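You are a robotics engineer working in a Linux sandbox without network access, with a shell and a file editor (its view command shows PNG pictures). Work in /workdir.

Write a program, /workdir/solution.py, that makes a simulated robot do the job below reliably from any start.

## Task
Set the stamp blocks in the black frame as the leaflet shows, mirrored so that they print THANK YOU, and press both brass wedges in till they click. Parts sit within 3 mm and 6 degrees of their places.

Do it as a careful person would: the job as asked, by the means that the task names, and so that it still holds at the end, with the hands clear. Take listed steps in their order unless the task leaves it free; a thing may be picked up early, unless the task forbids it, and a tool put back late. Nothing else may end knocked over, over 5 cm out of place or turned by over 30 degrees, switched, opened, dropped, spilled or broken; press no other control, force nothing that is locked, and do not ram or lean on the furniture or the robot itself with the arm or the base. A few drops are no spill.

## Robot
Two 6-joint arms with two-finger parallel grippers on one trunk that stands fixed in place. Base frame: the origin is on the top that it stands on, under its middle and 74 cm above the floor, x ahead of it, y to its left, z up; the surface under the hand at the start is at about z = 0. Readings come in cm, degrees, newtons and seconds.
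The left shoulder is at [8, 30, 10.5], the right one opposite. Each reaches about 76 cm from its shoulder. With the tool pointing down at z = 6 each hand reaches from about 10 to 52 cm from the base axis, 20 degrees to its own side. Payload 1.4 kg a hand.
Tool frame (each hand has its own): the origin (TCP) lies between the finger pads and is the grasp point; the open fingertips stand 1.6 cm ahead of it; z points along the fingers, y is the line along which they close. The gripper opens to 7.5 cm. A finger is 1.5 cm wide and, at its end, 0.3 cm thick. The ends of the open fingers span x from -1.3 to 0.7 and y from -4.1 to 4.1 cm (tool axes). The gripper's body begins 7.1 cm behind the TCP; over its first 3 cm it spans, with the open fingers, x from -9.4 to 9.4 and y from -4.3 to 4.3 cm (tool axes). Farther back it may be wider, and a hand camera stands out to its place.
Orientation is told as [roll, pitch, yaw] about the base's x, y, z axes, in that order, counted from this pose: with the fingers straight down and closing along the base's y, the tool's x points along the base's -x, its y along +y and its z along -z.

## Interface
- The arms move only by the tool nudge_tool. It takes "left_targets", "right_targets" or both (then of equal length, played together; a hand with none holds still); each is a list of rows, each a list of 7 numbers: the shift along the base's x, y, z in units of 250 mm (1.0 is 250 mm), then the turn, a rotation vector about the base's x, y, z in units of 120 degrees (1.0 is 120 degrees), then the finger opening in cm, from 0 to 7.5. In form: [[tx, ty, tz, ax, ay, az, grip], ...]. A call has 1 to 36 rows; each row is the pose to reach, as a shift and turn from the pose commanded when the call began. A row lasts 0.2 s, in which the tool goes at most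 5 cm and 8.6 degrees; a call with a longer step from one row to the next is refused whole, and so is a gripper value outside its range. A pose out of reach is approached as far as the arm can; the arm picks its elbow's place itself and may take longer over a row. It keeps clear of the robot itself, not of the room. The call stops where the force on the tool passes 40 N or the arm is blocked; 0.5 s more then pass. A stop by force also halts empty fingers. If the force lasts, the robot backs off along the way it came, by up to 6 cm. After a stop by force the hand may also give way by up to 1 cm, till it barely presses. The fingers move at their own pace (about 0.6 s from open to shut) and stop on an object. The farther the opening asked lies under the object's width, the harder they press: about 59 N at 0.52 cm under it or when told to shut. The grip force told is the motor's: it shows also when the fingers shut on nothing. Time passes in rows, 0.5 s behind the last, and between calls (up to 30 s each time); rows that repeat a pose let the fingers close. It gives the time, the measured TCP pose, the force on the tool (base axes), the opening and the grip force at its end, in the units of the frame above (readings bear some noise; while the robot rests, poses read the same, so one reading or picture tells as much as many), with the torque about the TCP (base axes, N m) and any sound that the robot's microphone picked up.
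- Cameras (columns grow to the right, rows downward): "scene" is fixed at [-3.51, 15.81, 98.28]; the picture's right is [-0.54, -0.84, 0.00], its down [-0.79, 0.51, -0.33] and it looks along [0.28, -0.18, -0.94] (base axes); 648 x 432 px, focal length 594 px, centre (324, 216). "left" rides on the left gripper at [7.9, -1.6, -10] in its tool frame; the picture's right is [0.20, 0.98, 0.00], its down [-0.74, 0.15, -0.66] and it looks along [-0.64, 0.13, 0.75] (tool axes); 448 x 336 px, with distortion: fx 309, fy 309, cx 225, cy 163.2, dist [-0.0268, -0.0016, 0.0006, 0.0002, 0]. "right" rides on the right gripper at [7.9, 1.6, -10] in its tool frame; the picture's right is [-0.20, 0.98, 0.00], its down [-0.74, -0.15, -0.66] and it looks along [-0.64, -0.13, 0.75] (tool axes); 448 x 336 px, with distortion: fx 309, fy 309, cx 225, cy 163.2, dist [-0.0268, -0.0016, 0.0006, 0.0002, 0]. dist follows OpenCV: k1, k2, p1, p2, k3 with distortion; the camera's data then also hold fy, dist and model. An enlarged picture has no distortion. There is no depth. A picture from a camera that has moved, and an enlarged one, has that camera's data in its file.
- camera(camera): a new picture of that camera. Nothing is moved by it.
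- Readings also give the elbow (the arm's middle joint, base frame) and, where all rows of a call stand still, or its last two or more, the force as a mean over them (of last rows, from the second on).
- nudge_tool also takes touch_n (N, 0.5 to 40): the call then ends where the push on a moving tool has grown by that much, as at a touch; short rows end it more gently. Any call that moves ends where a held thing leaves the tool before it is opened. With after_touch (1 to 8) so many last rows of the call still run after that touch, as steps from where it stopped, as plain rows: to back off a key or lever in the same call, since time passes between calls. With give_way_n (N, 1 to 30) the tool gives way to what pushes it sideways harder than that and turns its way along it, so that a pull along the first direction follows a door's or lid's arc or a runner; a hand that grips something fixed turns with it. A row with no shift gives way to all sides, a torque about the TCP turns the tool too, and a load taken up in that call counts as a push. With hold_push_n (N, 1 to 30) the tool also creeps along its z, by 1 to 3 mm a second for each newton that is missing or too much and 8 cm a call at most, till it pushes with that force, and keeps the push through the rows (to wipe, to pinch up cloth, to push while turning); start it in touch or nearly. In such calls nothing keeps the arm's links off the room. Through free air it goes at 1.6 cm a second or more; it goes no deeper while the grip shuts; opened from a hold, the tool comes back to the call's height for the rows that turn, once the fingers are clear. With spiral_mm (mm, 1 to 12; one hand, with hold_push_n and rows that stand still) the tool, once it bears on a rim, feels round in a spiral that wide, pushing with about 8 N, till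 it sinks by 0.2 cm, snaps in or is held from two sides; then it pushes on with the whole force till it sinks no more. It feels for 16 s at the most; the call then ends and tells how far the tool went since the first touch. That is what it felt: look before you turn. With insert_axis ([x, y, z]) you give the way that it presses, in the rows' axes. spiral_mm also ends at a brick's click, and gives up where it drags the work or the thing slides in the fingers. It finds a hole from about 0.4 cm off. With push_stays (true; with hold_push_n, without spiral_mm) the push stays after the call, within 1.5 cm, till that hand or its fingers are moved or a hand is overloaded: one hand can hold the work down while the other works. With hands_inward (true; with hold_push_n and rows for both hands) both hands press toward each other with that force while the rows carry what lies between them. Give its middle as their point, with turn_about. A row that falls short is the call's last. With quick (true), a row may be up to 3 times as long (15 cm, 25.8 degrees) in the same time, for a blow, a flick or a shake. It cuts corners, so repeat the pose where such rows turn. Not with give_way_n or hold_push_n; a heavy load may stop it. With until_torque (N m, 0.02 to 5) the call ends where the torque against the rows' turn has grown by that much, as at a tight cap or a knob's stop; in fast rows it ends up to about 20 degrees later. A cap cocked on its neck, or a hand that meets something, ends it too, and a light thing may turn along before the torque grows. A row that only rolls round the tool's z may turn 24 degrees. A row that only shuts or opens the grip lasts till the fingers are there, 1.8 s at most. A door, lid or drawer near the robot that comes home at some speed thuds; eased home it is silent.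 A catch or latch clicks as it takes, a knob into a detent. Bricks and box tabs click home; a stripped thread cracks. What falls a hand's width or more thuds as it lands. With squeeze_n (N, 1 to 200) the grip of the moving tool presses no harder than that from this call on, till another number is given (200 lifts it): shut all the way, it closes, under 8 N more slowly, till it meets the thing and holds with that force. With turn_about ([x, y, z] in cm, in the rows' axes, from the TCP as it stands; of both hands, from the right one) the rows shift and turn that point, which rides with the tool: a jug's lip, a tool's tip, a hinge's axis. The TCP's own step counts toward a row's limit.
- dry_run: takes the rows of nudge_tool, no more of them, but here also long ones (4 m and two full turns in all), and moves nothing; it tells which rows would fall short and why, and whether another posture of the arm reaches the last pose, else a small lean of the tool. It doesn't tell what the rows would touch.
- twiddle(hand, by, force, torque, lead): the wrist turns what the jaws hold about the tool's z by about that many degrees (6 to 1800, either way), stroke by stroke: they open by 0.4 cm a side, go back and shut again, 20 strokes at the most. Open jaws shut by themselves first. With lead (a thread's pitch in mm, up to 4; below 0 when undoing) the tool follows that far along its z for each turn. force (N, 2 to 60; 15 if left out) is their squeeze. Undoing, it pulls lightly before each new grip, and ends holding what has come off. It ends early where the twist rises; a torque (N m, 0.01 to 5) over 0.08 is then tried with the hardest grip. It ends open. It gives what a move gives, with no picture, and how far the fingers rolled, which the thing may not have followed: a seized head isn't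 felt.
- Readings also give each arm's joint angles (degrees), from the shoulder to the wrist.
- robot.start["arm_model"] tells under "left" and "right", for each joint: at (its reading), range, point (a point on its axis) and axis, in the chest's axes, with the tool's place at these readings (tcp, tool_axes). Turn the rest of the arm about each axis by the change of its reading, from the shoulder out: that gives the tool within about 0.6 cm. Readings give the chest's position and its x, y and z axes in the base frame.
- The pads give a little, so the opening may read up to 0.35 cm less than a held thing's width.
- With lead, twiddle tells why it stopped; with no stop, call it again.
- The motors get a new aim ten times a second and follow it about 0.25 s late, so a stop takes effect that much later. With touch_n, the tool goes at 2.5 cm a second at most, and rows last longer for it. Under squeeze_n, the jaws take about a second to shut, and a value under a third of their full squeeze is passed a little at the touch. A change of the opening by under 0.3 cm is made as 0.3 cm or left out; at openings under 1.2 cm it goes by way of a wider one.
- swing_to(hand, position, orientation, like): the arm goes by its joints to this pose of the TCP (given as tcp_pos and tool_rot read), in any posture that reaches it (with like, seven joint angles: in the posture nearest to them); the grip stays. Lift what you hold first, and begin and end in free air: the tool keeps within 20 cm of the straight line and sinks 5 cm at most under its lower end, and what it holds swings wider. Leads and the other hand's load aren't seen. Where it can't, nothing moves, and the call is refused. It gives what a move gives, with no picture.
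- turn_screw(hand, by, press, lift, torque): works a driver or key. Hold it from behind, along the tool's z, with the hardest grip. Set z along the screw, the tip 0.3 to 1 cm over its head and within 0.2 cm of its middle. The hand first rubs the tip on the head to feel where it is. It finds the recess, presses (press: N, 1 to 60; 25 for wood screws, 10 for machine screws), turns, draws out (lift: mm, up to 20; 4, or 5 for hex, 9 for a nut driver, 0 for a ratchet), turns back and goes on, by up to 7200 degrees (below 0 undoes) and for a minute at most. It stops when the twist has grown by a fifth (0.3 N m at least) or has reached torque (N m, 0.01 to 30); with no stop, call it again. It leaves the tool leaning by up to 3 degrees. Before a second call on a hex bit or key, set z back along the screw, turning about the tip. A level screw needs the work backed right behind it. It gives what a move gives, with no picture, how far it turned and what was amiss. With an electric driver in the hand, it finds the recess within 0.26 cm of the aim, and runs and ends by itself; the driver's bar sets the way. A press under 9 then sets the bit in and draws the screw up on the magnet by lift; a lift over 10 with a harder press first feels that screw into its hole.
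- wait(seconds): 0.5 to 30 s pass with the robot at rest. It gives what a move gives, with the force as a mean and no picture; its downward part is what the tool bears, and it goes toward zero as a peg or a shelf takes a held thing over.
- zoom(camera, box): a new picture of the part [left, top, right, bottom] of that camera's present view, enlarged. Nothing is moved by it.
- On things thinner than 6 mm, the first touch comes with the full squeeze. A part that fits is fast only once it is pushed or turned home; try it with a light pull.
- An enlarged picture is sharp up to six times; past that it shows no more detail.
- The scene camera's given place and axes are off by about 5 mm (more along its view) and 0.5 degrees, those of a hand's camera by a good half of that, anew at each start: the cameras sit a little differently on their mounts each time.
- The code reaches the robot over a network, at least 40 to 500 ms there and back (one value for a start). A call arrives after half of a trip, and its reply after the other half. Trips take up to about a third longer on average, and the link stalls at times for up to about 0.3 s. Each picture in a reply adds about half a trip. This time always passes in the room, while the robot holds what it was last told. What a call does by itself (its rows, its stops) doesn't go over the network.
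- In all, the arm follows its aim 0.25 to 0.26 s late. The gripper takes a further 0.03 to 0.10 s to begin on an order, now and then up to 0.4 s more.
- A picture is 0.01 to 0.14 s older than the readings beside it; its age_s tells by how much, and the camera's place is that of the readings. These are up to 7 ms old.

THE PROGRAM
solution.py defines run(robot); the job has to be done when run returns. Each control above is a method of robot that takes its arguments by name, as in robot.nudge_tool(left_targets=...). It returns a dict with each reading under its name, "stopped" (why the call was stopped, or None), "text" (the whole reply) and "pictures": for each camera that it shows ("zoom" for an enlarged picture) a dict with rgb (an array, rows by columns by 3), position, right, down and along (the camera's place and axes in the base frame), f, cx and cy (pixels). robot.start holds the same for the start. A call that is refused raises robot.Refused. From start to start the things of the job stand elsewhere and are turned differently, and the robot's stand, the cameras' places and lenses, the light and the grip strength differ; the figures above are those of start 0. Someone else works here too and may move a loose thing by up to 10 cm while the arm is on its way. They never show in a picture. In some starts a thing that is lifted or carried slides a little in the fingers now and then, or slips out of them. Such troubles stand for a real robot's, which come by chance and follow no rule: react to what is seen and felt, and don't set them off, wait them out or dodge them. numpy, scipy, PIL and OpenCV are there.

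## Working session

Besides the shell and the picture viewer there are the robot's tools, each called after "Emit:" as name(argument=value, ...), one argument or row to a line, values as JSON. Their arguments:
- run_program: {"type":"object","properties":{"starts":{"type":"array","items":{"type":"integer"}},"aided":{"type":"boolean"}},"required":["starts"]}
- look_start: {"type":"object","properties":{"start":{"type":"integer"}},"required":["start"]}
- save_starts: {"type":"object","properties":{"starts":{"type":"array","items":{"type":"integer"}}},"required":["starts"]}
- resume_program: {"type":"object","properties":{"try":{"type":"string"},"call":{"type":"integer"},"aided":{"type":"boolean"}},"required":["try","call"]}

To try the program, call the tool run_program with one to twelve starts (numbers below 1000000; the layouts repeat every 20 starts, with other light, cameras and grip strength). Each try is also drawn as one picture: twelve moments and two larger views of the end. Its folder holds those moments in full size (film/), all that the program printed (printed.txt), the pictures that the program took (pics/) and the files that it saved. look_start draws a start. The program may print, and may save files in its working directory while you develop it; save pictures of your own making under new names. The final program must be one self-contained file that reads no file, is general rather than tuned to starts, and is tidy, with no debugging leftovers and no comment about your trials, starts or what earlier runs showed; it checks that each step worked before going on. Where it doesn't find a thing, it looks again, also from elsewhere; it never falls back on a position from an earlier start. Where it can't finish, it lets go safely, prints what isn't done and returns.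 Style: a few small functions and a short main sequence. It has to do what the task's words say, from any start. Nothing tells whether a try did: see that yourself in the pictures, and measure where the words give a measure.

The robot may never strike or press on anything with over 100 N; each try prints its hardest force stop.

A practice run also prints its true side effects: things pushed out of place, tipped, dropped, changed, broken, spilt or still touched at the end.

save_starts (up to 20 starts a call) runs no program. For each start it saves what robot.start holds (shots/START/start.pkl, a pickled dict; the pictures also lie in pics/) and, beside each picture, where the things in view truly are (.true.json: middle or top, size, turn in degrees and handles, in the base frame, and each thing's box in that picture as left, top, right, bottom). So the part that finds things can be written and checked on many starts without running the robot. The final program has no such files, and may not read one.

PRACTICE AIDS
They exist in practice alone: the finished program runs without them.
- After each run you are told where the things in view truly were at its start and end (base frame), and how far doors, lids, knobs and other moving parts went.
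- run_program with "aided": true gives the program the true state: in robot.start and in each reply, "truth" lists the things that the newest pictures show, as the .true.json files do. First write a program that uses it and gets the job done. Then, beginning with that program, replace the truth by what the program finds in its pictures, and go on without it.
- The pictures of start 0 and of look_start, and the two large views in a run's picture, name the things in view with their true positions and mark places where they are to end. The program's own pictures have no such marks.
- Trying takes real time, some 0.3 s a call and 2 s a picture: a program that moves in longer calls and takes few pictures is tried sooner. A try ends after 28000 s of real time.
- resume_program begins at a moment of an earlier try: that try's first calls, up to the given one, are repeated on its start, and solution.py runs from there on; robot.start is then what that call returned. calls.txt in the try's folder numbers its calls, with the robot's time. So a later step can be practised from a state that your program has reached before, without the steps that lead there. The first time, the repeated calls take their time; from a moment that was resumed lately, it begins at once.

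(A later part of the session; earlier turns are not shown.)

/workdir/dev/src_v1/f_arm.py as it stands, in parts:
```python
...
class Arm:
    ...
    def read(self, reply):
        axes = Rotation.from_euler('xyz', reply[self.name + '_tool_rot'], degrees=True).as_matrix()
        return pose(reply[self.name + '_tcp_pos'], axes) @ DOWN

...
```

```bash
cd /workdir && cat dev/src/e_room.py dev/src/f_arm.py
```

```text
# ---------------------------------------------------------------- what is in the way

LEAFLET_LEAN = 34
TIP = 1.6


def finger_balls():
    balls = []
    for z in (1.42, .95, .4, -.3, -1.2, -2.4, -4.2):
        radius = np.interp(z, (-5.5, -1, 0, TIP), (1.5, .55, .37, .16))
        back = np.interp(z, (-5.5, -2.9, 0, TIP), (-9, -4.6, -2, -.55))
        balls += [(x, radius + .04 * (TIP - z), z, radius) for x in np.linspace(back + 1.3 * radius, .7 - radius, 3)]
    return np.array(balls)


FINGER = finger_balls()
PALM = np.array([(x, y, -7.7, 1.6) for x in (-8.2, -4.4, -.7) for y in (-3.2, 0, 3.2)]
                + [(-4.4, 0, -11.5, 3.4), (-4.4, 0, -17, 4.8), (4, 0, -11.7, 2), (8.7, 1.2, -11, 2), (8.7, -1.2, -11, 2)])
UPPER_ARM_BOX, FOOT_LINE = (pose([.4, 0, 13]), (2.7, 3.1, 17.4)), (pose(), (0, 7, 0))
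FOREARM_BALLS = np.array([(0, 0, 0, 4.5), (0, 0, -7, 4), (0, 0, -14, 4)])


def box_gap(points, frame, half):
    beyond = np.abs((points - frame[:3, 3]) @ frame[:3, :3]) - half
    return norm(beyond.clip(0), axis=-1) + beyond.max(-1).clip(None, 0)


def clearance(tools, balls, boxes, most):
    """The least gap between the balls at each tool pose and any box, up to most."""
    centres, radii = carried(tools, balls[:, :3]), balls[:, 3]
    gaps = np.full(tools.shape[:-2], float(most))
    middles, reach = centres.mean(-2), (norm(balls[:, :3] - balls[:, :3].mean(0), axis=1) + radii).max()
    for frame, half in boxes:
        near = box_gap(middles, frame, half) < reach + gaps
        gaps[near] = np.minimum(gaps[near], (box_gap(centres[near], frame, half) - radii).min(-1))
    return gaps


def hand_gaps(tools, opening, boxes, most):
    """The same for both fingers and for the rest of the hand, which is given more room."""
    fingers = [clearance(tools @ pose(np.multiply.outer(opening / 2 * side, Y)), FINGER * [1, side, 1, 1], boxes, most) for side in (1, -1)]
    return np.min(fingers + [clearance(tools, PALM, boxes, most + .3) - .3], 0)


class Room:
    """What is known of the table: the mat, the frame, the leaflet and the parts."""

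    def __init__(self, mat):
        self.mat, self.frame, self.leaflet = mat, None, None
        self.parts, self.views = [], []
        self.busy, self.lost_at, self.clicks = None, None, 0

    def boxes(self, arm, but=None):
        """Everything that this arm has to keep off, as poses and half sizes."""
        table = [(pose(-9 * Z), (99, 99, 9)), (self.mat @ pose(-MAT[2] * Z), MAT), (pose([30, 60 * arm.side, 0]), (60, 5, 90))]
        trunk = [(pose(), (3.8, 5, 90)), (pose(), (6, 6, 3))]
        other_arm = [(pose([18, -36 * arm.side, 0]), (20, 11, 50)), (pose([6, -30 * arm.side, 0]), (6, 8.5, 20))]
        foot, width = (self.mat @ pose([0, MAT[1], -MAT[2]]), 60) if self.leaflet is None else (self.leaflet, 23)
        leaflet = [(foot @ turn(X, -LEAFLET_LEAN) @ pose([0, 5, 14]), (width, 5, 19))]
        return table + trunk + other_arm + leaflet + self.solids(but)

    def solids(self, but=None):
        """The parts and the frame as boxes."""
        frame = [] if self.frame is None or but is FRAME else [(self.frame, FRAME.half)]
        return frame + [(part.pose, part.shape.half) for part in self.parts if part is not but]

    def forget(self, part):
        self.parts, self.lost_at = [other for other in self.parts if other is not part], part.place

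    def colours(self, points):
        """How blue, how warm and how colourless the pictures so far show these points."""
        total = sum(sample(np.dstack(view.colours()).astype(np.float32), view.pixels(points)) for view in self.views)
        return total / (total.sum(-1, keepdims=True) + .1)

    def find_frame(self):
        """The frame's middle, with x along the rows toward the brass marks."""
        top = MAT[2] + 2 * FRAME.half[2]
        pattern = [(0, 0, *FRAME.half[:2], 2), (0, 0, *FRAME.half[:2] + 2, -1)]
        found = self.mat @ pose((top - MAT[2]) * Z)
        for reach, turns in (((22, 22), np.arange(-90, 90, 6)), ((10, 9), np.arange(-4, 4.1))):
            found = find_pattern(lambda points: self.colours(points) @ [-1, -1, 1], pattern, found, reach, turns)
        marks = self.colours(carried(found @ FLIPS[:2], lattice((5.2, 5.5, 5.8), CHANNEL_Y, [0])))[..., 1].sum(1)
        self.move_frame(found @ FLIPS[marks.argmax()] @ pose(-FRAME.half[2] * Z))

    def move_frame(self, frame):
        for part in self.parts:
            part.pose = frame @ inv(self.frame) @ part.pose if part.seated else part.pose
        self.frame = frame

    def find_leaflet(self):
        """The middle of the leaflet's foot, with x along it."""
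        pattern = [(0, 3, 21, 3, 1), (0, -2, 21, 2, -1), (24, 1, 3, 2, -1), (-24, 1, 3, 2, -1)]
        self.leaflet = find_pattern(lambda points: self.colours(points) @ [-1, -1, 1], pattern,
                                    self.mat @ pose([0, MAT[1] + 7, -MAT[2]]), (50, 20), np.arange(-30, 31, 2))

    def on_table(self, place):
        """Whether a part may lie there, rather than be one of those drawn on the leaflet."""
        along, behind, _ = (99, 0, 0) if self.leaflet is None else carried(inv(self.leaflet), place[None])[0]
        return place[0] < 56 and (abs(along) > 24 or behind < -.5)

    def height(self, points):
        """Of the table, the mat, the frame or a channel's floor under these points."""
        def over(frame, half):
            return (np.abs(carried(inv(frame), points)[..., :2]) < half[:2]).all(-1)

        if self.frame is None:
            return MAT[2] * over(self.mat, MAT)
        channels = sum(over(self.frame @ pose(y * Y), CHANNEL) for y in CHANNEL_Y)
        return MAT[2] * over(self.mat, MAT) + FRAME.half[2] * (2 * over(self.frame, FRAME.half) - channels)


# ---------------------------------------------------------------- moving and looking

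OPEN = 7.5
INWARD_SWING = 81
FRICTION = np.array([.18, .28, .26, .35, .35, .26])
STIFFNESS = np.array([140, 140, 140, 17.5, 17.5, 17.5])  # N cm a degree
CHANCE = np.random.default_rng(0)


class Arm:
    """One arm. Tool poses given to it and told by it are true ones; joint angles are as its motors read them."""

    def __init__(self, robot, name, room):
        self.robot, self.name, self.room = robot, name, room
        self.side = 1 if name == 'left' else -1
        self.foot = pose([*robot.start['arm_model'][name]['point'][0][:2], 0])
        self.command, self.lens = self.reading(robot.start), View(robot.start['pictures'][name])
        self.mount = inv(self.command) @ self.lens.pose
        self.calibration, self.doubts = Calibration(self.foot, self.mount), 0
        self.grip, self.opening, self.load, self.hold = OPEN, OPEN, None, None
        self.goal, self.retreat, self.failures, self.push = None, None, [], 0 * Z
        self.note(self.command)

    def reading(self, reply):
        axes = Rotation.from_euler('xyz', reply[self.name + '_tool_rot'], degrees=True).as_matrix()
        return pose(reply[self.name + '_tcp_pos'], axes) @ DOWN

    def note(self, reading):
        self.joints = backward(inv(self.foot) @ reading)
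        self.calibration.moved(self.joints)
        if self.load:
            self.load.pose = self.tool @ self.hold

    @property
    def tool(self):
        return self.calibration.tool(self.joints)

    def nudge(self, commands):
        """Runs through these commanded poses."""
        steps = between(self.command, np.array(commands)) / np.repeat([25, 120], 3)
        try:
            reply = self.robot.nudge_tool(**{self.name + '_targets': np.c_[steps, [self.grip] * len(steps)].tolist()})
        except self.robot.Refused:
            raise Trouble('a move was refused') from None
        halted = reply['stopped'] or 'out of reach' in reply['text']
        self.command, self.push = (self.reading(reply), 0 * Z) if halted else (commands[-1], self.push)
        self.room.clicks += reply['text'].count('snap') - reply['text'].count('pop')
        self.opening = reply[self.name + '_opening']
        self.note(self.reading(reply))
        if self.load and self.opening < .7:
            self.room.forget(self.load)
            self.load = None
            raise Trouble('the part has slipped out of the fingers')
        if halted:
            raise Trouble('the hand was stopped')

        self.grip = opening
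        self.nudge([self.command])

    def led(self, rows):
        """The commands for these joint angles: each joint is led by as much as friction holds it back."""
        lead = backward(inv(self.foot) @ self.command) - self.joints
        heading, aims = np.clip(np.nan_to_num(lead) / FRICTION, -1, 1), []
        extra = np.clip(np.nan_to_num(lead) - heading * FRICTION, -FRICTION, FRICTION)
        for before, joints in zip([self.joints, *rows], rows):
            heading = np.clip(heading + (joints - before) / .08, -1, 1)
            aims.append(joints + heading * FRICTION + extra * (extra * heading > 0) * np.exp(-np.abs(joints - self.joints)))
        return self.foot @ forward(np.array(aims))[0]

    def follow(self, paths, pace):
        """Runs along paths of closely spaced joint angles, easing in and out; pace is the share of the top speed."""
        rows = []
        for path in paths:
            tools = forward(path)[0]
            steps = between(tools[:-1], tools[1:])
            way = np.r_[0, np.maximum(norm(steps[:, :3], axis=1) / 4, norm(steps[:, 3:], axis=1) / 6.5).cumsum()] / pace
            marks = way[-1] * np.sin(np.linspace(0, np.pi / 2, int(way[-1] * np.pi / 2) + 2)[1:-1]) ** 2
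            rows += list(path[np.r_[np.searchsorted(way, marks), -1, -1]])
        commands = self.led(rows)
        for piece in np.array_split(commands, len(commands) // 36 + 1):
            self.nudge(piece)

    def joints_for(self, tools):
        joints = self.calibration.joints_for(tools)
        if joint_room(joints).min() < -1:
            raise Trouble('a pose is out of reach')
        return joints

    def glide(self, tools, pushes, pace=.3):
        """Goes in straight lines through these poses, pushing at each with a force in newtons."""
        shares, point, paths = np.linspace(0, 1, 60)[:, None], self.hold[:3, 3] if self.load else TIP * Z, []
        for start, end, before, push in zip([self.tool, *tools], tools, [self.push, *pushes], pushes):
            joints = self.joints_for(stepped(start, shares * between(start, end)))
            paths.append(joints + torques(joints, point, before + shares * (push - before)) / STIFFNESS)
        self.push = pushes[-1]
        self.follow(paths, pace)

    def let_up(self):
        """Ends a push without leaving the spot."""
        if self.push.any():
            self.glide([self.tool], [0 * Z], .5)

    def reach(self, tool, within):
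        """Goes straight to a pose close by and corrects till it is within so many centimetres."""
        for _ in range(4):
            if apart(self.tool, tool) > within:
                self.glide([tool], [0 * Z])
        if apart(self.tool, tool) > within + .35:
            raise Trouble('something holds the hand up')

    def gaps(self, joints, opening, boxes, most):
        """How far hand and forearm keep off the boxes at these joint angles, and the hand off its own arm."""
        tools, links = forward(joints + self.calibration.state[2])
        foot = stepped(self.foot, self.calibration.state[0])
        wrists = links[..., 3, :, :] @ turn(Y, 180 - FOREARM_BEND - joints[..., 3])
        own = [hand_gaps(inv(links[..., 1, :, :]) @ tools, opening, [UPPER_ARM_BOX], 3),
               hand_gaps(tools, opening, [FOOT_LINE], 9) - 6, (INWARD_SWING + self.side * joints[..., 0]) / 3]
        return np.minimum(hand_gaps(foot @ tools, opening, boxes, most), clearance(foot @ wrists, FOREARM_BALLS, boxes, most)), np.min(own, 0)

    def free_air(self, joints):
        """How far the arm and its load keep off everything, and above low things, at these joint angles."""
        boxes = self.room.boxes(self, self.load) + [(pose(), (99, 99, 2))]
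        gaps, own = self.gaps(joints, self.opening if self.load else OPEN, boxes, 3)
        if self.load:
            gaps = np.minimum(gaps, clearance(self.calibration.tool(joints) @ self.hold, np.array([[0, 0, 0, 1.7]]), boxes, 3))
        return np.minimum(gaps, own + 1)

    def find_way(self, joints):
        """An arc through free air to these joint angles."""
        def paths(bends, count):
            shares = np.linspace(0, 1, count)[:, None, None]
            return self.joints + shares * (joints - self.joints) + np.sin(np.pi * shares) ** .6 * bends

        span = min(1, np.abs(joints - self.joints).max() / 25)
        need = self.free_air(np.array([self.joints, joints])) - .3
        need = np.minimum(need + span * np.c_[0:8:25j, 8:0:25j], 2.2).min(1)[:, None]
        bends = np.outer([0, 4, 8, 13], [0, -span, 0, 0, 0, 0])
        for spread in (3, 6, 12, 24, 0):
            tried = paths(bends, 25)
            spare = np.minimum(self.free_air(tried) - need, joint_room(tried) + 1).min(0).clip(None, 0)
            best = bends[spare.argmax()]
            if spare.max() == 0:
                break
            bends = best + spread * CHANCE.normal(size=(100, 6)) * np.linspace(0, 1, 100)[:, None]
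        if spare.max() < -1.2:
            raise Trouble('there is no free way')
        return paths(best, 1000)[:, 0]

    def withdraw(self):
        """Comes back up from where the hand went down."""
        retreat, self.retreat = self.retreat, None
        self.let_up()
        if retreat is not None:
            self.reach(retreat, 1)

    def travel(self, joints):
        """Goes to these joint angles once the other arm is parked, with open fingers unless they hold something."""
        if self.room.busy not in (None, self):
            self.room.busy.park()
        self.room.busy = self
        self.withdraw()
        self.grip = 0 if self.load else OPEN
        self.follow([self.find_way(joints)], 1)
        miss = between(*self.foot @ forward(np.array([joints, self.joints]))[0])
        self.command = stepped(self.command, miss * np.clip(norm(miss[:3]) / .6, .2, 1))

    def hover(self, goal, over):
        """Goes to a pose over a goal; the goal is remembered in case it fails."""
        self.goal = goal
        self.travel(self.joints_for(over))

    def park(self):
        self.travel(self.joints_for(pose([25, 39 * self.side, 10.5]) @ DOWN))
        self.room.busy = None

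    def masked(self, view):
        """Marks the fingers in a picture from this hand."""
        finger = np.r_[FINGER, [(-.6, 2.2, -5.6, 1.4)]] + [0, self.opening / 2, 0, 0]
        for balls in (finger, finger * [1, -1, 1, 1], np.array([(-.8, y, z, 1.5) for y in (-6, 6) for z in (-7.5, -9)])):
            rims = (balls[:, None, :3] + (balls[:, None, 3:] + .06) * unit(lattice(*[(-1, 0, 1)] * 3))).reshape(-1, 3)
            corners = view.pixels(carried(self.tool, rims)).clip(-9999, 9999).astype(np.int32)
            cv2.fillConvexPoly(view.free, cv2.convexHull(corners), 0)
        return view

    def picture(self, points=None):
        """A picture without distortion: of the whole view, or enlarged round these points."""
        size = self.lens.size
        box = np.r_[0, 0, size]
        if points is not None:
            self.lens.pose = self.calibration.camera(self.joints)
            pixels = self.lens.pixels(points)
            extent = size * np.clip((np.ptp(pixels, axis=0) / size).max(), 1 / 6, 1)
            corner = np.clip((pixels.min(0) + pixels.max(0) - extent) / 2, 0, size - extent)
            box = np.r_[corner, corner + extent]
        view = View(self.robot.zoom(camera=self.name, box=[int(side) for side in box])['pictures']['zoom'])
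        self.note(view.pose @ inv(self.mount))
        view.pose = self.calibration.camera(self.joints)
        return self.masked(view)

    def close_up(self, place):
        across = self.calibration.camera(self.joints)[:3, :2].T
        return self.picture(place + 2.6 * np.r_[across, -across])

    def look(self):
        """A picture of the whole view, which also corrects the calibration."""
        view = self.picture()
        seen = locate_camera(view, self.room.mat, self.calibration.doubt())
        if seen is not None:
            self.doubts = 0 if self.calibration.learn(*seen) else self.doubts + 1
            if self.doubts > 1:
                self.calibration = Calibration(self.foot, self.mount)
                self.calibration.moved(self.joints)
                self.calibration.learn(*seen)
        view.pose = self.calibration.camera(self.joints)
        return view

    def viewpoints(self):
        """Some joint readings at which the camera looks down from free air, and its poses there."""
        joints = CHANCE.uniform([-105, -25, 45, 145, -40, -112], [35, 65, 160, 215, 40, 112], (16000, 6))
        joints[:, 0] *= self.side
        joints[:, 3] -= joints[:, 1] + joints[:, 2]
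        joints = joints[joint_room(joints) > 4]
        cameras = self.calibration.camera(joints)
        tips = carried(cameras @ inv(self.mount), TIP * Z[None])[:, 0]
        good = (cameras[:, 2, 2] < -.6) & (cameras[:, 2, 3] < 29) & (tips[:, 2] > 7)
        good[good] = self.free_air(joints[good]) >= 2.2
        return joints[good], cameras[good]

    def sights(self, cameras, points):
        """How well cameras at these poses would show each point, from 0 to 1."""
        self.lens.pose, self.lens.free[:] = self.calibration.camera(self.joints), 0
        self.lens.free[25:-25, 25:-25] = 1
        local = carried(inv(cameras), points)
        distance = norm(local, axis=-1)
        steep = (cameras[:, None, 2, 3] - points[:, 2]) / distance
        return self.masked(self.lens).shows(carried(self.lens.pose, local)) * (distance < 36) * ((steep - .4) * 5).clip(0, 1)
```

```bash
cd /workdir && cat dev/src/g_scan.py dev/src/h_plan.py
```

```text
# ---------------------------------------------------------------- finding the parts

CELLS = lattice(np.arange(4, 54, 2.), np.arange(-40, 41, 2.), [.5])


def measure(arm, place, known=None):
    """Looks closely at a place and gives the part there, brought up to date, or None."""
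    room, view = arm.room, arm.close_up(place)
    hiders = room.solids(but=known)
    merit, share, shape, found = find_part(view, room, place, hiders, known)
    there = [part for part in room.parts if norm(part.place - found[:3, 3]) < 1.2 or part is known]
    least = 1.2 if not known and room.height(found[None, :3, 3])[0] > MAT[2] else .55
    if merit < least or share < (.3 if known else .65) or any(part.seated for part in there) or not room.on_table(found[:3, 3]):
        return None
    part = next((part for part in there if part.shape is shape), None) or Part(shape, found)
    part.seen_at(view, found, hiders)
    stale = there + [other for other in room.parts if shape is BLOCK and part.name and other.name == part.name and not other.seated]
    room.parts = [other for other in room.parts if other not in stale] + [part]
    return part


def scan(arm):
    """Looks round from where the hand is, notes new parts and looks again at doubtful ones.

    Gives the picture, or None if the camera's pose is too unsure for that.
    """
    view = arm.look()
    if np.trace(arm.calibration.doubt()[:3, :3]) > .5 ** 2:
        return None
    for part in [part for part in arm.room.parts if not (part.sure or part.seated or part is arm.load)]:
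        if part in arm.room.parts and arm.sights(view.pose[None], part.place[None]) * part.novelty(view.eye[None]) > .25:
            measure(arm, part.place, part)
    for place in spots(view, arm.room):
        measure(arm, place)
    return view


def survey(arms, done, near=None):
    """Looks over the table with both hands, first near a place if one is given, until done() or all is seen."""
    room = arms[0].room
    wanted = np.ones(len(CELLS)) if near is None else .3 + 4 * (norm(CELLS - near, axis=1) < 13)
    on_mat = room.height(CELLS) > 0
    for arm in sorted(arms, key=lambda arm: arm is not room.busy):
        own = (CELLS[:, 1] * arm.side > -1) | (arm is not room.busy)
        for _ in range(11):
            joints, cameras = arm.viewpoints()
            sights = arm.sights(cameras, CELLS)
            gains, grid = sights @ (wanted * own), sights @ on_mat
            settled_in = np.trace(arm.calibration.covariance[12:18, 12:18]) < 1.5
            best = (gains * (np.clip(grid / 20, .6, 1) if settled_in else np.clip(grid / 60, .1, 1))
                    / (1 + np.abs(joints - arm.joints).max(1) / 200)).argmax()
            if done() or gains[best] < 8:
                break
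            arm.travel(joints[best])
            view = scan(arm)
            if view is not None:
                room.views.append(view)
                bare = sample(np.float32(~view.colours()[2]), view.pixels(CELLS))
                wanted *= 1 - arm.sights(view.pose[None], CELLS)[0] * (.6 + .4 * bare)


def look_at(arms, place, worth):
    """Brings a hand's camera to where it shows a place well; worth rates the camera's places."""
    options = []
    for arm in arms:
        joints, cameras = arm.viewpoints()
        eyes = cameras[:, :3, 3]
        merits = (arm.sights(cameras, place + lattice(*[(-1.5, 1.5)] * 2, [0])).min(1) * worth(eyes) / (15 + norm(eyes - place, axis=1))
                  / (1 + np.abs(joints - arm.joints).max(1) / 300) * (1 if arm is arm.room.busy else .7))
        options.append((merits.max(), arm, joints[merits.argmax()]))
    _, arm, joints = max(options, key=lambda option: option[0])
    arm.travel(joints)
    return arm


def examine(arms, part):
    """Looks at a doubtful part from up to three new sides; forgets it if it isn't there."""
    room, misses = arms[0].room, 0
    for _ in range(3):
        if part.sure or part not in room.parts:
            return
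        arm = look_at(arms, part.place, part.novelty)
        arm.look()
        if measure(arm, part.place, part) is None:
            misses += 1
            part.seen_from = np.r_[part.seen_from, unit(carried(inv(part.pose), arm.calibration.camera(arm.joints)[None, :3, 3]))]
            if misses > 1:
                room.forget(part)


def measure_frame(arms, arm):
    """Corrects the frame's pose by a picture from this hand; seeks it anew if it isn't there."""
    room, view = arm.room, arm.look()
    found, support, share = fit(view, FRAME, room.frame, np.diag([.5, .5, .02, .1, .1, 3]) ** 2, .4, room.solids(but=FRAME))
    if share < .2:
        raise Trouble('the frame cannot be seen from here')
    if support < -5 * share:
        room.views = []
        survey(arms, lambda: False, room.frame[:3, 3])
        room.find_frame()
        raise Trouble('the frame is not where it was')
    room.move_frame(stepped(room.frame, between(room.frame, found) * [1, 1, 0, 0, 0, 1]))


# ---------------------------------------------------------------- planning grips and stops

HOVER = 4.0
PLAY = 1.1
STOP_COST = 2.5


class Slot:
    """The place of one part in the frame."""

    def __init__(self, room, row, index):
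        self.room, self.row, self.name = room, row, ROWS[row][index]
        x, half = 1.6 * index - CHANNEL[0], (WEDGE if self.name == 'wedge' else BLOCK).half
        self.local = pose([x + half[0] + .012 * index, CHANNEL_Y[row], half[2]])

    @property
    def pose(self):
        return self.room.frame @ self.local

    def takes(self, part):
        return part.sure and part.name == self.name


def grips(shape):
    """Tool poses in a part's axes, and what each costs for the little that its pads cover."""
    closings = np.array([turn(Z, 0), turn(Z, 180), turn(Z, 90), turn(Z, -90), turn(X, 90), turn(X, -90)])
    leans = np.r_[0:360:15, 37.5:360:90, 52.5:360:90]
    axes = (closings[:, None] @ turn(Y, leans) @ DOWN).reshape(-1, 4, 4)
    middles = np.clip(-np.multiply.outer([0, .6, 1.3], axes[:, :3, 2]), .32 - shape.half, shape.half - .32)
    tools = (pose(middles) @ axes @ pose([-.07, 0, .5 - TIP])).reshape(-1, 4, 4)
    x, z = lattice(np.arange(-3, .7, .1), np.arange(-1.5, TIP, .1)).T
    pad = np.c_[x, 0 * x, z][x > -.55 - .9 * (TIP - z)]
    covered = (np.abs(carried(tools, pad)) < shape.half).all(-1).sum(1) * .01
    return tools[covered > .6], 1 / covered[covered > .6]


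GRIPS = {shape: grips(shape) for shape in (BLOCK, WEDGE)}


def width(shape, grip):
    return 2 * np.abs(grip[..., :3, 1]) @ shape.half


def backed_off(tools, distance=HOVER):
    return pose(distance * unit(Z - tools[..., :3, 2])) @ tools


def strain(arm, part, frames, grip, more_boxes=()):
    """What it costs to hold a part at these poses by these grips; infinite where that can't be done."""
    tools, (least, steepest) = frames @ grip, (.12, 56) if len(grip) > 1 else (-.1, 62)
    lean = np.degrees(np.arccos(np.clip(-tools[..., 2, 2], -1, 1)))
    cost, ok = (lean / 45) ** 2, lean < steepest
    for failure in arm.failures:
        cost += 2 * (norm(tools[..., :3, 3] - failure[:3, 3], axis=-1) < 1.5) * ((tools * failure)[..., :3, :3].sum((-1, -2)) > 2.9)
    if ok.any():
        joints = arm.calibration.joints_for(np.array([tools[ok], backed_off(tools[ok])]), rough=True)
        room_left = joint_room(joints).min(0)
        cost[ok] += 4 * (1 - room_left.clip(0, 18) / 18) ** 2
        ok[ok] = room_left > 3
    if ok.any():
        opening = np.broadcast_to(width(part.shape, grip) + PLAY, ok.shape)[ok]
        gaps, own = arm.gaps(joints[0, room_left > 3], opening, arm.room.boxes(arm, part) + list(more_boxes), .5)
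        cost[ok] += .08 / gaps.clip(.05) + 2 * (1 - own / 3) ** 2
        ok[ok] = (gaps > least) & (own > -.5)
    return np.where(ok, cost, np.inf)


def seating_strain(arm, part, slot, grip):
    """The same for a part in its slot, flipped as each of its twins; the fingers must not touch its neighbour."""
    neighbours = [(other.pose, other.shape.half + [-.15, .9, 0]) for other in arm.room.parts
                  if other.seated and norm(other.place - slot.pose[:3, 3]) < 2.5]
    return np.where(np.abs(grip[:, 1, 1]) > .9, 1.5 * strain(arm, part, slot.pose @ part.twins[:, None], grip, neighbours), np.inf)


def stops(room, part):
    """Poses on free spots of the mat: upright or, for a part that isn't, also lying."""
    places = carried(room.mat, lattice(np.arange(-20, 20.1, 2), np.arange(-9, 9.1, 2), [1.2]))
    gaps = np.min([box_gap(places, *box) for box in room.solids(part)], 0)
    merits, chosen = gaps.clip(0, 4.5) - norm(places - (room.frame[:3, 3] + part.place) / 2, axis=1) / 20, []
    for _ in range(7):
        chosen.append(places[merits.argmax()])
        merits[norm(places - chosen[-1], axis=1) < 7] -= 3
    rests = [pose()] + ([turn(X, 90), turn(X, -90), turn(Y, 90), turn(Y, -90)] if part.pose[2, 2] < .8 else [])
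    frames = (pose(np.array(chosen))[:, None, None] @ turn(Z, np.arange(0, 360, 30))[:, None] @ np.array(rests)).reshape(-1, 4, 4)
    frames[:, 2, 3] = MAT[2] + np.abs(frames[:, 2, :3]) @ part.shape.half
    return frames


def onward(arms, part, slot, frames):
    """What it costs to get a part into its slot by way of a stop: from each of these, and held by each arm and grip."""
    tools, weakness = GRIPS[part.shape]
    table = np.array([strain(arm, part, frames[:, None], tools) for arm in arms])
    direct, held = np.array([seating_strain(arm, part, slot, tools).min(0) for arm in arms]), np.inf
    for _ in range(4):
        resting = STOP_COST + (table + (weakness + np.minimum(direct, held))[:, None]).min((0, 2))
        held = (table + resting[:, None]).min(1)
    return resting, held


def choose_grip(arms, part, slot):
    """The arm and the tool pose with which to take a part for the cheapest way to its slot."""
    tools, weakness = GRIPS[part.shape]
    here = np.array([weakness + strain(arm, part, part.pose, tools)
                     + norm(between(arm.tool, backed_off(part.pose @ tools)) / np.repeat([5, 30], 3), axis=1).clip(0, .6)
                     for arm in arms])
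    rest = np.array([seating_strain(arm, part, slot, tools).min(0) + (0 if slot.takes(part) else np.inf) for arm in arms])
    if (here + rest).min() > here.min() + STOP_COST + 1:
        rest = np.minimum(rest, onward(arms, part, slot, stops(arms[0].room, part))[1])
    side, best = np.unravel_index((here + rest).argmin(), here.shape)
    if np.isinf((here + rest).min()):
        raise Trouble('there is no room for the fingers')
    return arms[side], part.pose @ tools[best]


def choose_place(arms, arm, slot):
    """The stop at which to set down the part in the hand, or None if it can go straight to its slot."""
    part, grip = arm.load, inv(arm.hold)[None]
    direct = seating_strain(arm, part, slot, grip)[:, 0] + (0 if slot.takes(part) else np.inf)
    if direct.min() > STOP_COST + 1:
        frames = stops(arm.room, part)
        total = strain(arm, part, frames, grip) + onward(arms, part, slot, frames)[0].clip(0, 99)
        if total.min() < direct.min():
            return frames[total.argmin()]
    if np.isinf(direct.min()):
        raise Trouble('the part cannot be set down')
    return None
```

```bash
cd /workdir && cat dev/src/i_work.py dev/src/j_main.py dev/x_sink.py dev/dbg.py dev/x_dbg.py dev/build.py
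```

```text
# ---------------------------------------------------------------- handling

def locate(arms, name):
    """The loose part of this name that was seen last, or else one that has to be stood up before it can be read."""
    room = arms[0].room

    def loose(wanted):
        return [part for part in room.parts[::-1] if part.name == wanted and not part.seated]

    for part in loose(None) if not loose(name) else []:
        examine(arms, part)
    if not loose(name):
        survey(arms, lambda: loose(name), room.lost_at)
    for part in loose(name) + loose(None):
        examine(arms, part)
        if part in loose(name) + loose(None):
            return part
    raise Trouble('it was not found')


def plan_grip(arms, part, slot):
    """Hovers over a part till a close look bears out the plan; gives the arm and the tool pose for the grip."""
    looked = None
    for _ in range(5):
        arm, tool = choose_grip(arms, part, slot)
        if looked is arm and apart(arm.tool, backed_off(tool)) < 1.4:
            return arm, tool
        arm.hover(tool, backed_off(tool))
        scan(arm)
        looked = arm
        if measure(arm, part.place, part) is not part:
            arm.room.forget(part)
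            raise Trouble('the part is not where it was')
        if part.name not in (slot.name, None):
            raise Trouble('this is another block')
    raise Trouble('the part cannot be made out')


def take(arms, part, slot):
    """Grips a part, checks that by the finger opening and lifts it. Gives the arm."""
    arm, tool = plan_grip(arms, part, slot)
    planned = inv(tool) @ part.pose
    size = width(part.shape, inv(planned))
    arm.goal, arm.retreat = tool, backed_off(tool)
    arm.set_grip(size + PLAY)
    arm.reach(backed_off(tool, 2), .25)
    arm.reach(tool, .12)
    arm.hold = stepped(planned, between(planned, inv(arm.tool) @ part.pose) * [1, 0, 1, 0, 1, 0])
    arm.set_grip(0)
    if not -.45 < arm.opening - size < .2:
        arm.set_grip(size + PLAY)
        raise Trouble('the fingers did not close on the part')
    arm.load = part
    arm.withdraw()
    return arm


def see_load(arm):
    """Measures how the part sits between the fingers, where it may have slid."""
    part, view, tool = arm.load, arm.close_up(arm.load.place), arm.tool
    view.free[:] = 1
    axes = np.kron(np.eye(2), tool[:3, :3])
    spread = axes @ np.diag([.12, .15, .2, 1, 1, 1]) ** 2 @ axes.T
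    near_finger = pose([-2, np.sign(arm.mount[1, 3]) * (arm.opening / 2 + .95), -2.5])
    fits = [fit(view, part.shape, start @ arm.hold, spread, .25, [(start @ near_finger, (2.7, 1.1, 4.1))])
            for start in tool @ pose(np.outer([-.15, 0, .15], Y))]
    arm.hold = inv(tool) @ max(fits, key=lambda entry: entry[1])[0]
    return [entry[1] for entry in fits]


def release(arm):
    arm.let_up()
    part, arm.load, arm.retreat = arm.load, None, backed_off(arm.tool)
    arm.set_grip(width(part.shape, inv(arm.hold)) + PLAY)
    arm.withdraw()


def put_down(arm, stop):
    """Sets the part in the hand down at a stop and looks at it there."""
    part = arm.load
    arm.hover(stop @ inv(arm.hold), backed_off(stop @ inv(arm.hold)))
    scan(arm)
    see_load(arm)
    tool = stop @ inv(arm.hold)
    if np.isinf(strain(arm, part, stop, inv(arm.hold)[None])) or min(box_gap(stop[:3, 3], *box) for box in arm.room.solids(part)) < 1.8:
        raise Trouble('the part cannot be set down there')
    arm.retreat = backed_off(tool)
    arm.reach(pose(.7 * Z) @ tool, .3)
    arm.glide([pose(-.1 * Z) @ tool], [-Z], .15)
    release(arm)
    part.seen_from = part.seen_from[:0]
    measure(arm, part.place, part)


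WAYS_IN = {  # along, across, up, roll; the push along, across, up
    BLOCK: np.array([(.45, .25, .8, 8, 0, 0, -1.5), (.45, -.25, .8, 8, 0, -2, -1.5), (.45, -.2, .1, 8, 0, -.5, -3), (.45, 0, 0, 0, 0, 0, -1)]),
    WEDGE: np.array([(0, .25, 1.4, 8, -1, 0, 0), (0, .25, .8, 8, -1, 0, -1.5), (0, -.25, .8, 8, -1, -2, -1.5),
                     (0, -.2, .25, 8, -.5, -.5, -4), (0, 0, .15, 0, 0, 0, -3)])}


def sink(arm, slot, tool, way):
    """Lands one edge of the part in the channel, slides that edge to the wall and lets the part sink along it."""
    arm.reach(tool(.45, *way[0, 1:2], 3, way[0, 3]), .4)
    arm.reach(tool(.45, *way[0, 1:2], 1.6, way[0, 3]), .2)
    arm.glide([tool(*row) for row in way[:, :4]], way[:, 4:] @ slot.pose[:3, :3].T, .2)
    return arm.load.place[2] - slot.pose[2, 3] < .55


def insert(arms, arm, slot):
    """Sets the part in the hand into its channel and slides it up to its neighbour."""
    part = arm.load
    twin = part.twins[seating_strain(arm, part, slot, inv(arm.hold)[None]).argmin()]

    def tool(along, across, up, roll=0):
        return slot.pose @ pose([along, across, up]) @ turn(X, roll) @ twin @ inv(arm.hold)

    arm.hover(tool(0, 0, 0), tool(.45, 0, 3.8))
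    measure_frame(arms, arm)
    see_load(arm)
    if np.isinf(seating_strain(arm, part, slot, inv(arm.hold)[None]).min()):
        raise Trouble('the part has slid in the fingers')
    arm.retreat = tool(.45, 0, 3.8)
    if not sink(arm, slot, tool, WAYS_IN[part.shape]):
        raise Trouble('the part did not go into the channel')
    if part.shape is BLOCK:
        arm.glide([tool(-.1, 0, .05)], [-1.5 * slot.pose[:3, 0]], .2)
    release(arm)
    part.pose = slot.pose @ twin


def sits(arm, part, slot):
    """Looks whether a part stands in its slot and shows the right sign the right way round."""
    view, hiders, sights = arm.close_up(part.place), arm.room.solids(but=part), []
    for shift in (0, .3, .6, .9):
        found, support, _ = fit(view, part.shape, pose(shift * slot.pose[:3, 0]) @ part.pose, np.diag([.12, .12, .05, 1.5, 1.5, 1.5]) ** 2, .2, hiders)
        sign = part.match(view, found, hiders)[NAMES.index(slot.name)] if part.shape is BLOCK else 0
        sights.append((support + .45 * sign - .2 * shift, norm(found[:3, 3] - part.place)))
    sits.last = max(sights)
    return max(sights)[0] > .15 and max(sights)[1] < .42


def check_seat(arms, arm, part, slot):
    """Counts a part as seated if it looks so from where the hand is, or else from above."""
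    if not sits(arm, part, slot):
        arm = look_at(arms, part.place, lambda eyes: unit(eyes - part.place)[:, 2].clip(0, .85) ** 2)
        arm.look()
        if not sits(arm, part, slot):
            measure(arm, part.place, part)
            raise Trouble('the part does not sit in its slot')
    part.seated = True


def press(arms, slot):
    """Pushes a wedge down with the shut fingertips, harder each time, till it clicks."""
    room = arms[0].room
    wedge = min(room.parts, key=lambda part: norm(part.place - slot.pose[:3, 3]))
    tips = pose([.1, 0, WEDGE.half[2]]) @ turn(Z, np.arange(0, 360, 90)) @ DOWN @ pose([-.07, 0, -TIP])
    costs = np.array([strain(arm, wedge, pose(Z) @ slot.pose, tips) + .3 * (arm is not room.busy) for arm in arms])
    side, best = np.unravel_index(costs.argmin(), costs.shape)
    arm = arms[side]

    def tool(up):
        return pose(up * Z) @ slot.pose @ tips[best]

    arm.hover(tool(1), tool(3))
    measure_frame(arms, arm)
    arm.retreat = tool(3)
    arm.set_grip(0)
    arm.reach(tool(.7), .15)
    arm.glide([tool(.1)], [-2 * Z], .2)
    for force in (15, 21, 27, 33, 39):
        if room.clicks <= slot.row:
            arm.glide([pose(-.1 * Z) @ arm.tool], [-force * Z])
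    arm.withdraw()
    if room.clicks <= slot.row:
        raise Trouble('it did not click')


def advance(arms, slot):
    """Takes the part for a slot one step on: into the slot or to a stop. Tells whether it is in."""
    arm = next((arm for arm in arms if arm.load), None) or take(arms, locate(arms, slot.name), slot)
    part, stop = arm.load, choose_place(arms, arm, slot)
    if stop is not None:
        put_down(arm, stop)
        return False
    insert(arms, arm, slot)
    check_seat(arms, arm, part, slot)
    return True


def keep_trying(arms, step, slot):
    """Repeats a step till it is done; a goal at which it fails is shunned from then on."""
    for _ in range(12):
        for arm in arms:
            arm.goal = None
        try:
            if step(arms, slot) is not False:
                return
        except Trouble as trouble:
            print(f'{slot.name}: {trouble}')
            for arm in arms:
                arm.failures += [] if arm.goal is None else [arm.goal]
    raise Trouble(f'the {slot.name} could not be set')


def get_bearings(arms):
    room = arms[0].room
    for arm in arms:
        arm.park()
    room.views.append(View(arms[0].robot.camera(camera='scene')['pictures']['scene']))
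    survey(arms, lambda: False)
    room.find_frame()
    room.find_leaflet()
    room.parts = [part for part in room.parts if room.on_table(part.place) and box_gap(part.place, room.frame, FRAME.half) > 0]


def clear_away(arms):
    """Sets down whatever is still held and takes the hands away."""
    for arm in sorted(arms, key=lambda arm: arm is not arm.room.busy):
        for _ in range(3):
            try:
                if arm.load:
                    frames = stops(arm.room, arm.load)
                    put_down(arm, frames[strain(arm, arm.load, frames, inv(arm.hold)[None]).argmin()])
                if arm is arm.room.busy:
                    arm.park()
            except Trouble:
                arm.failures += [] if arm.goal is None else [arm.goal]


def run(robot):
    room = Room(find_mat(View(robot.start['pictures']['scene'])))
    arms = [Arm(robot, name, room) for name in ('left', 'right')]
    slots = [Slot(room, row, index) for row, index in np.ndindex(2, 6)]
    try:
        get_bearings(arms)
        while slots:
            keep_trying(arms, advance, slots[0])
            if slots[0].name == 'wedge':
                keep_trying(arms, press, slots[0])
            slots.pop(0)
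    except Trouble as trouble:
        print(f'Not done: {", ".join(slot.name for slot in slots)} ({trouble})')
    clear_away(arms)

exec(open('/workdir/dev/dbg.py').read())
_sink = sink; _rng = np.random.default_rng()
def sink(arm, slot, tool, way):
    wedge = arm.load.shape is WEDGE
    for k in range(3 if wedge else 1):
        roll, fy, fz, off, fx = _rng.choice([4, 8, 8, 11]), _rng.choice([.5, 1, 1.5]), _rng.choice([.5, 1, 1.5]), _rng.choice([-.15, 0, .15]), _rng.choice([.5, 1, 2])
        w = way * [1, 1, 1, roll / 8, fx, fy, fz] + [0, off, 0, 0, 0, 0, 0]; w[-1, 1] = 0
        ok = _sink(arm, slot, tool, w); z = arm.load.place[2] - slot.pose[2, 3]
        keep = arm.retreat; arm.let_up(); arm.reach(tool(0.2 if wedge else .45, 0, 2), .5); arm.withdraw(); arm.retreat = keep
        before = arm.room.frame; measure_frame(None, arm); moved = between(before, arm.room.frame); see_load(arm)
        _log('TRIAL', int(wedge), arm.name, roll, fy, fz, off, fx, int(ok), '%.2f %.2f %.2f' % (z, norm(moved[:2]), moved[5]))
    ok = _sink(arm, slot, tool, way); _log('TRIAL', int(wedge), arm.name, 8, 1, 1, 0, 1, int(ok), '%.2f 0 0' % (arm.load.place[2] - slot.pose[2, 3]))
    return ok
# development logging only: wraps the solution's functions (exec'd into its namespace)
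import time as _t, pickle as _p, functools as _f, traceback as _tb
np.set_printoptions(precision=2, suppress=True, linewidth=220)
_S = dict(t=0, depth=0, truth=None, W=None, n=0, room=None, zooms=[], calls=0)
def _log(*a):
    with open('dbg.txt', 'a') as f: print('%4d %5.0f' % (_S['calls'], _S['t']), ' ' * _S['depth'], *a, file=f)
class _Robot:
    def __init__(s, r): s.r = r; s.start = r.start; s.Refused = r.Refused
    def __getattr__(s, n):
        def call(**k):
            x = getattr(s.r, n)(**k); _S['t'] = x.get('time_s', _S['t']); _S['calls'] += 1
            if x.get('truth') is not None and x.get('pictures'): _S['truth'] = x['truth']
            if x.get('stopped'): _log('STOPPED', x['stopped'])
            if n == 'nudge_tool':
                _S['reply'] = x
                for line in x['text'].splitlines():
                    if line and not line.startswith(('left_', 'right_', 'chest', 'time_s', 'left joints', 'right joints', 'truth', 'stopped', 'stops so far')): _log('TEXT', line[:300])
            return x
        return call
def _true(frame, name=('block', 'wedge')):
    if not _S['truth'] or _S['W'] is None: return ''
    T = [t for t in _S['truth'] if any(n in t['name'] for n in name)]
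    if not T: return 'no truth'
    P = carried(_S['W'], np.array([t['centre'] for t in T], float)); i = norm(P - frame[:3, 3], axis=1).argmin(); t = T[i]
    F = inv(_S['W']) @ frame; c = F[:3, 3] + (.1 * F[:3, 2] if 'wedge' not in t['name'] else 0)
    return 'err %s yaw %.0f/%s tilt %.0f/%s' % (c - t['centre'], np.degrees(np.arctan2(F[1, 0], F[0, 0])), t['yaw'], np.degrees(np.arccos(F[2, 2].clip(-1, 1))), t['tilt'])
def _save(view, items, tag):
    im = view.rgb.copy()
    for shape, T in items:
        p, h, w = shape.edges(T, view.eye)
        for a, b in zip(view.pixels((p - h * .5)[w > 0]), view.pixels((p + h * .5)[w > 0])):
            cv2.line(im, tuple(int(x) for x in (a * 16).clip(-1e5, 1e5)), tuple(int(x) for x in (b * 16).clip(-1e5, 1e5)), (255, 0, 0), 1, cv2.LINE_AA, 4)
    im[cv2.morphologyEx(view.free, cv2.MORPH_GRADIENT, np.ones((2, 2))) > 0] = (0, 160, 0)
    cv2.putText(im, '%d %s' % (_S['calls'], tag), (4, 16), 0, .5, (255, 255, 255), 1)
    cv2.imwrite('d%04d_%s.jpg' % (_S['calls'], tag.split()[0]), im[..., ::-1])
def _keep(kind, view, **k):
    with open('views.pkl', 'ab') as f:
        _p.dump(dict(kind=kind, call=_S['calls'], f=view.focal, c=view.centre, pose=view.pose, free=np.packbits(view.free), truth=_S['truth'], W=_S['W'],
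                     png=cv2.imencode('.png', view.rgb)[1], **k), f)
def _wrap(owner, name, before=None, after=None):
    g = globals(); fn = getattr(owner, name) if owner else g.get(name)
    if fn is None: return
    @_f.wraps(fn)
    def w(*a, **k):
        if before: before(*a, **k); _S['depth'] += 1
        try: r = fn(*a, **k)
        except Trouble as e:
            if not getattr(e, 'told', 0): e.told = 1; _log('TROUBLE in', name, e)
            raise
        finally:
            if before: _S['depth'] -= 1
        if after: after(r, *a, **k)
        return r
    setattr(owner, name, w) if owner else g.__setitem__(name, w)
def _ln(T): return 'lean %.0f' % (np.degrees(np.arccos(-T[2, 2].clip(-1, 1))) * np.sign(-T[2, 0]))
def _pt(p): return None if p is None else '%s%s %s up%s ev%s' % (p.name, '' if p.sure else '?', p.place, p.pose[2, :3].round(1), p.evidence.max(1))
def _a_pic(r, *a, **k): _S['view'] = r
_wrap(Arm, 'picture', None, _a_pic)
def _a_find(r, view, room, place, hiders, known=None):
    _S['found'] = r; _save(view, [(r[2], r[3])], 'm %.2f %.2f' % r[:2]); _keep('find', view, place=place, hiders=hiders, mat=room.mat, frame=room.frame, known=known and (known.shape is WEDGE, known.pose))
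_wrap(None, 'find_part', None, _a_find)
_wrap(None, 'measure', None, lambda r, arm, place, known=None: _log('measure', 'known' if known else 'new', 'm %.2f sh %.2f' % _S['found'][:2], _pt(r) or place, _true(_S['found'][3])))
def _a_look(r, arm):
    d = np.trace(arm.calibration.doubt()[:3, :3]) ** .5
    if d > .5 or arm.doubts: _log('look', arm.name, 'doubt %.2f' % d, 'doubts', arm.doubts)
_wrap(Arm, 'look', None, _a_look)
for _n in ('survey', 'examine', 'put_down', 'clear_away', 'inspect'):
    _wrap(None, _n, lambda *a, _n=_n, **k: _log(_n, *[_pt(x) for x in a if isinstance(x, Part)]))
_wrap(None, 'keep_trying', lambda arms, step, slot: _log('====', step.__name__, slot.name, 'cpu %.0f' % _t.process_time()))
_wrap(None, 'advance', lambda *a: _S.pop('slot', 0))
_wrap(None, 'take', lambda arms, part, slot: _log('take', _pt(part)), lambda r, *a: _log('taken', r.name, 'opening', r.opening))
_wrap(None, 'choose_grip', None, lambda r, arms, part, slot: _log('grip', r[0].name, _ln(r[1]), 'pad', carried(inv(part.pose) @ r[1], np.array([[.07, 0, 1.1]]))[0], 'axis', np.abs((inv(part.pose) @ r[1])[:3, 1]).argmax(), r[0].calibration.joints_for(r[1]).round()))
_wrap(None, 'choose_place', None, lambda r, arms, arm, slot: _log('place', 'slot' if r is None else (r[:3, 3], r[2, :3].round(), _ln(r @ inv(arm.hold)))))
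def _b_seat(arms, arm, slot): _S['slot'] = slot; _log('insert', arm.name, _ln(slot.pose @ inv(arm.hold)))
_wrap(None, 'insert', _b_seat, lambda r, *a: _S.pop('slot', 0))
def _b_press(arms, slot): _S['slot'] = slot; _log('press')
_wrap(None, 'press', _b_press, lambda r, *a: _S.pop('slot', 0))
def _a_check(r, arm, part, slot):
    _log('check', r, np.array(_sits0.last), slot.name, 'TRUE', _true(slot.pose)); _save(_S['view'], [(part.shape, part.pose)], 'check')
    _keep('check', _S['view'], expect=part.pose, hiders=arm.room.solids(part), wedge=part.shape is WEDGE, name=slot.name)
_wrap(None, 'sits', None, _a_check); _sits0 = sits
def _b_load(arm): _S['hold'] = arm.hold
def _a_load(r, arm):
    _log('see_load', np.array(r) if r else '', 'change', between(_S['hold'], arm.hold), _true(arm.tool @ arm.hold)); _save(_S['view'], [(arm.load.shape, arm.tool @ arm.hold)], 'load')
    _keep('load', _S['view'], tool=arm.tool, hold=_S['hold'], wedge=arm.load.shape is WEDGE, name=arm.load.name, opening=arm.opening)
_wrap(None, 'see_load', _b_load, _a_load)
def _b_frame(arms, arm): _S['frame'] = arm.room.frame
def _a_frame(r, arms, arm):
    view = _S['view']
    _log('frame', 'sup %.2f sh %.2f' % fit(view, FRAME, arm.room.frame, np.diag([.5, .5, .02, .1, .1, 3]) ** 2, .4, arm.room.solids(FRAME))[1:], between(_S['frame'], arm.room.frame)[[0, 1, 5]], _true(arm.room.frame, ('frame',))); _save(view, [(FRAME, arm.room.frame)], 'frame')
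    _keep('frame', view, frame=_S['frame'], hiders=arm.room.solids(FRAME))
_wrap(None, 'measure_frame', _b_frame, _a_frame)
def _a_nudge(r, arm, commands, **k):
    if 'slot' in _S and (arm.retreat is not None or k):
        s = _S['slot'].pose; L = inv(s) @ (arm.load.pose if arm.load else arm.tool @ pose([.07, 0, TIP]))
        L = L @ FLIPS[1] if L[0, 0] < 0 else L
        _log('at' if arm.load else 'tip', between(pose(), L) if arm.load else L[:3, 3], 'F', (np.array(_S['reply'][arm.name + '_contact_force']) @ s[:3, :3]).round(1), len(commands), k or '')
_wrap(Arm, 'nudge', None, _a_nudge)
def _b_reach(arm, tool, within): _S['c0'] = _S['calls']
def _a_reach(r, arm, tool, within):
    if within <= .12 and 'slot' not in _S: _log('reach', _S['calls'] - _S['c0'], between(arm.tool, tool))
_wrap(Arm, 'reach', _b_reach, _a_reach)
_run = run
def run(robot):
    r = _Robot(robot); tr = robot.start.get('truth')
    if tr:
        mc = [t for t in tr if t['name'] == 'craft mat'][0]['centre']
        _S['W'] = find_mat(View(robot.start['pictures']['scene'])) @ inv(pose([mc[0], mc[1], .6]) @ turn(Z, -90))
    try: _run(r)
    except Exception: _log(_tb.format_exc()); raise
    _log('end cpu %.0f' % _t.process_time())


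exec(open('/workdir/dev/dbg.py').read())
import glob,sys
s=''.join(open(f).read() for f in sorted(glob.glob('/workdir/dev/src/*.py'))).rstrip()+'\n'
open('/workdir/dev/sol.py','w').write(s)
if len(sys.argv)>1: open('/workdir/solution.py','w').write(s+(open(sys.argv[1]).read() if sys.argv[1]!='final' else ''))
```

```bash
cd /workdir && python3 dev/build.py dev/x_sink.py && python3 -c "import ast;ast.parse(open('solution.py').read())"
```

```text
(no output)
```

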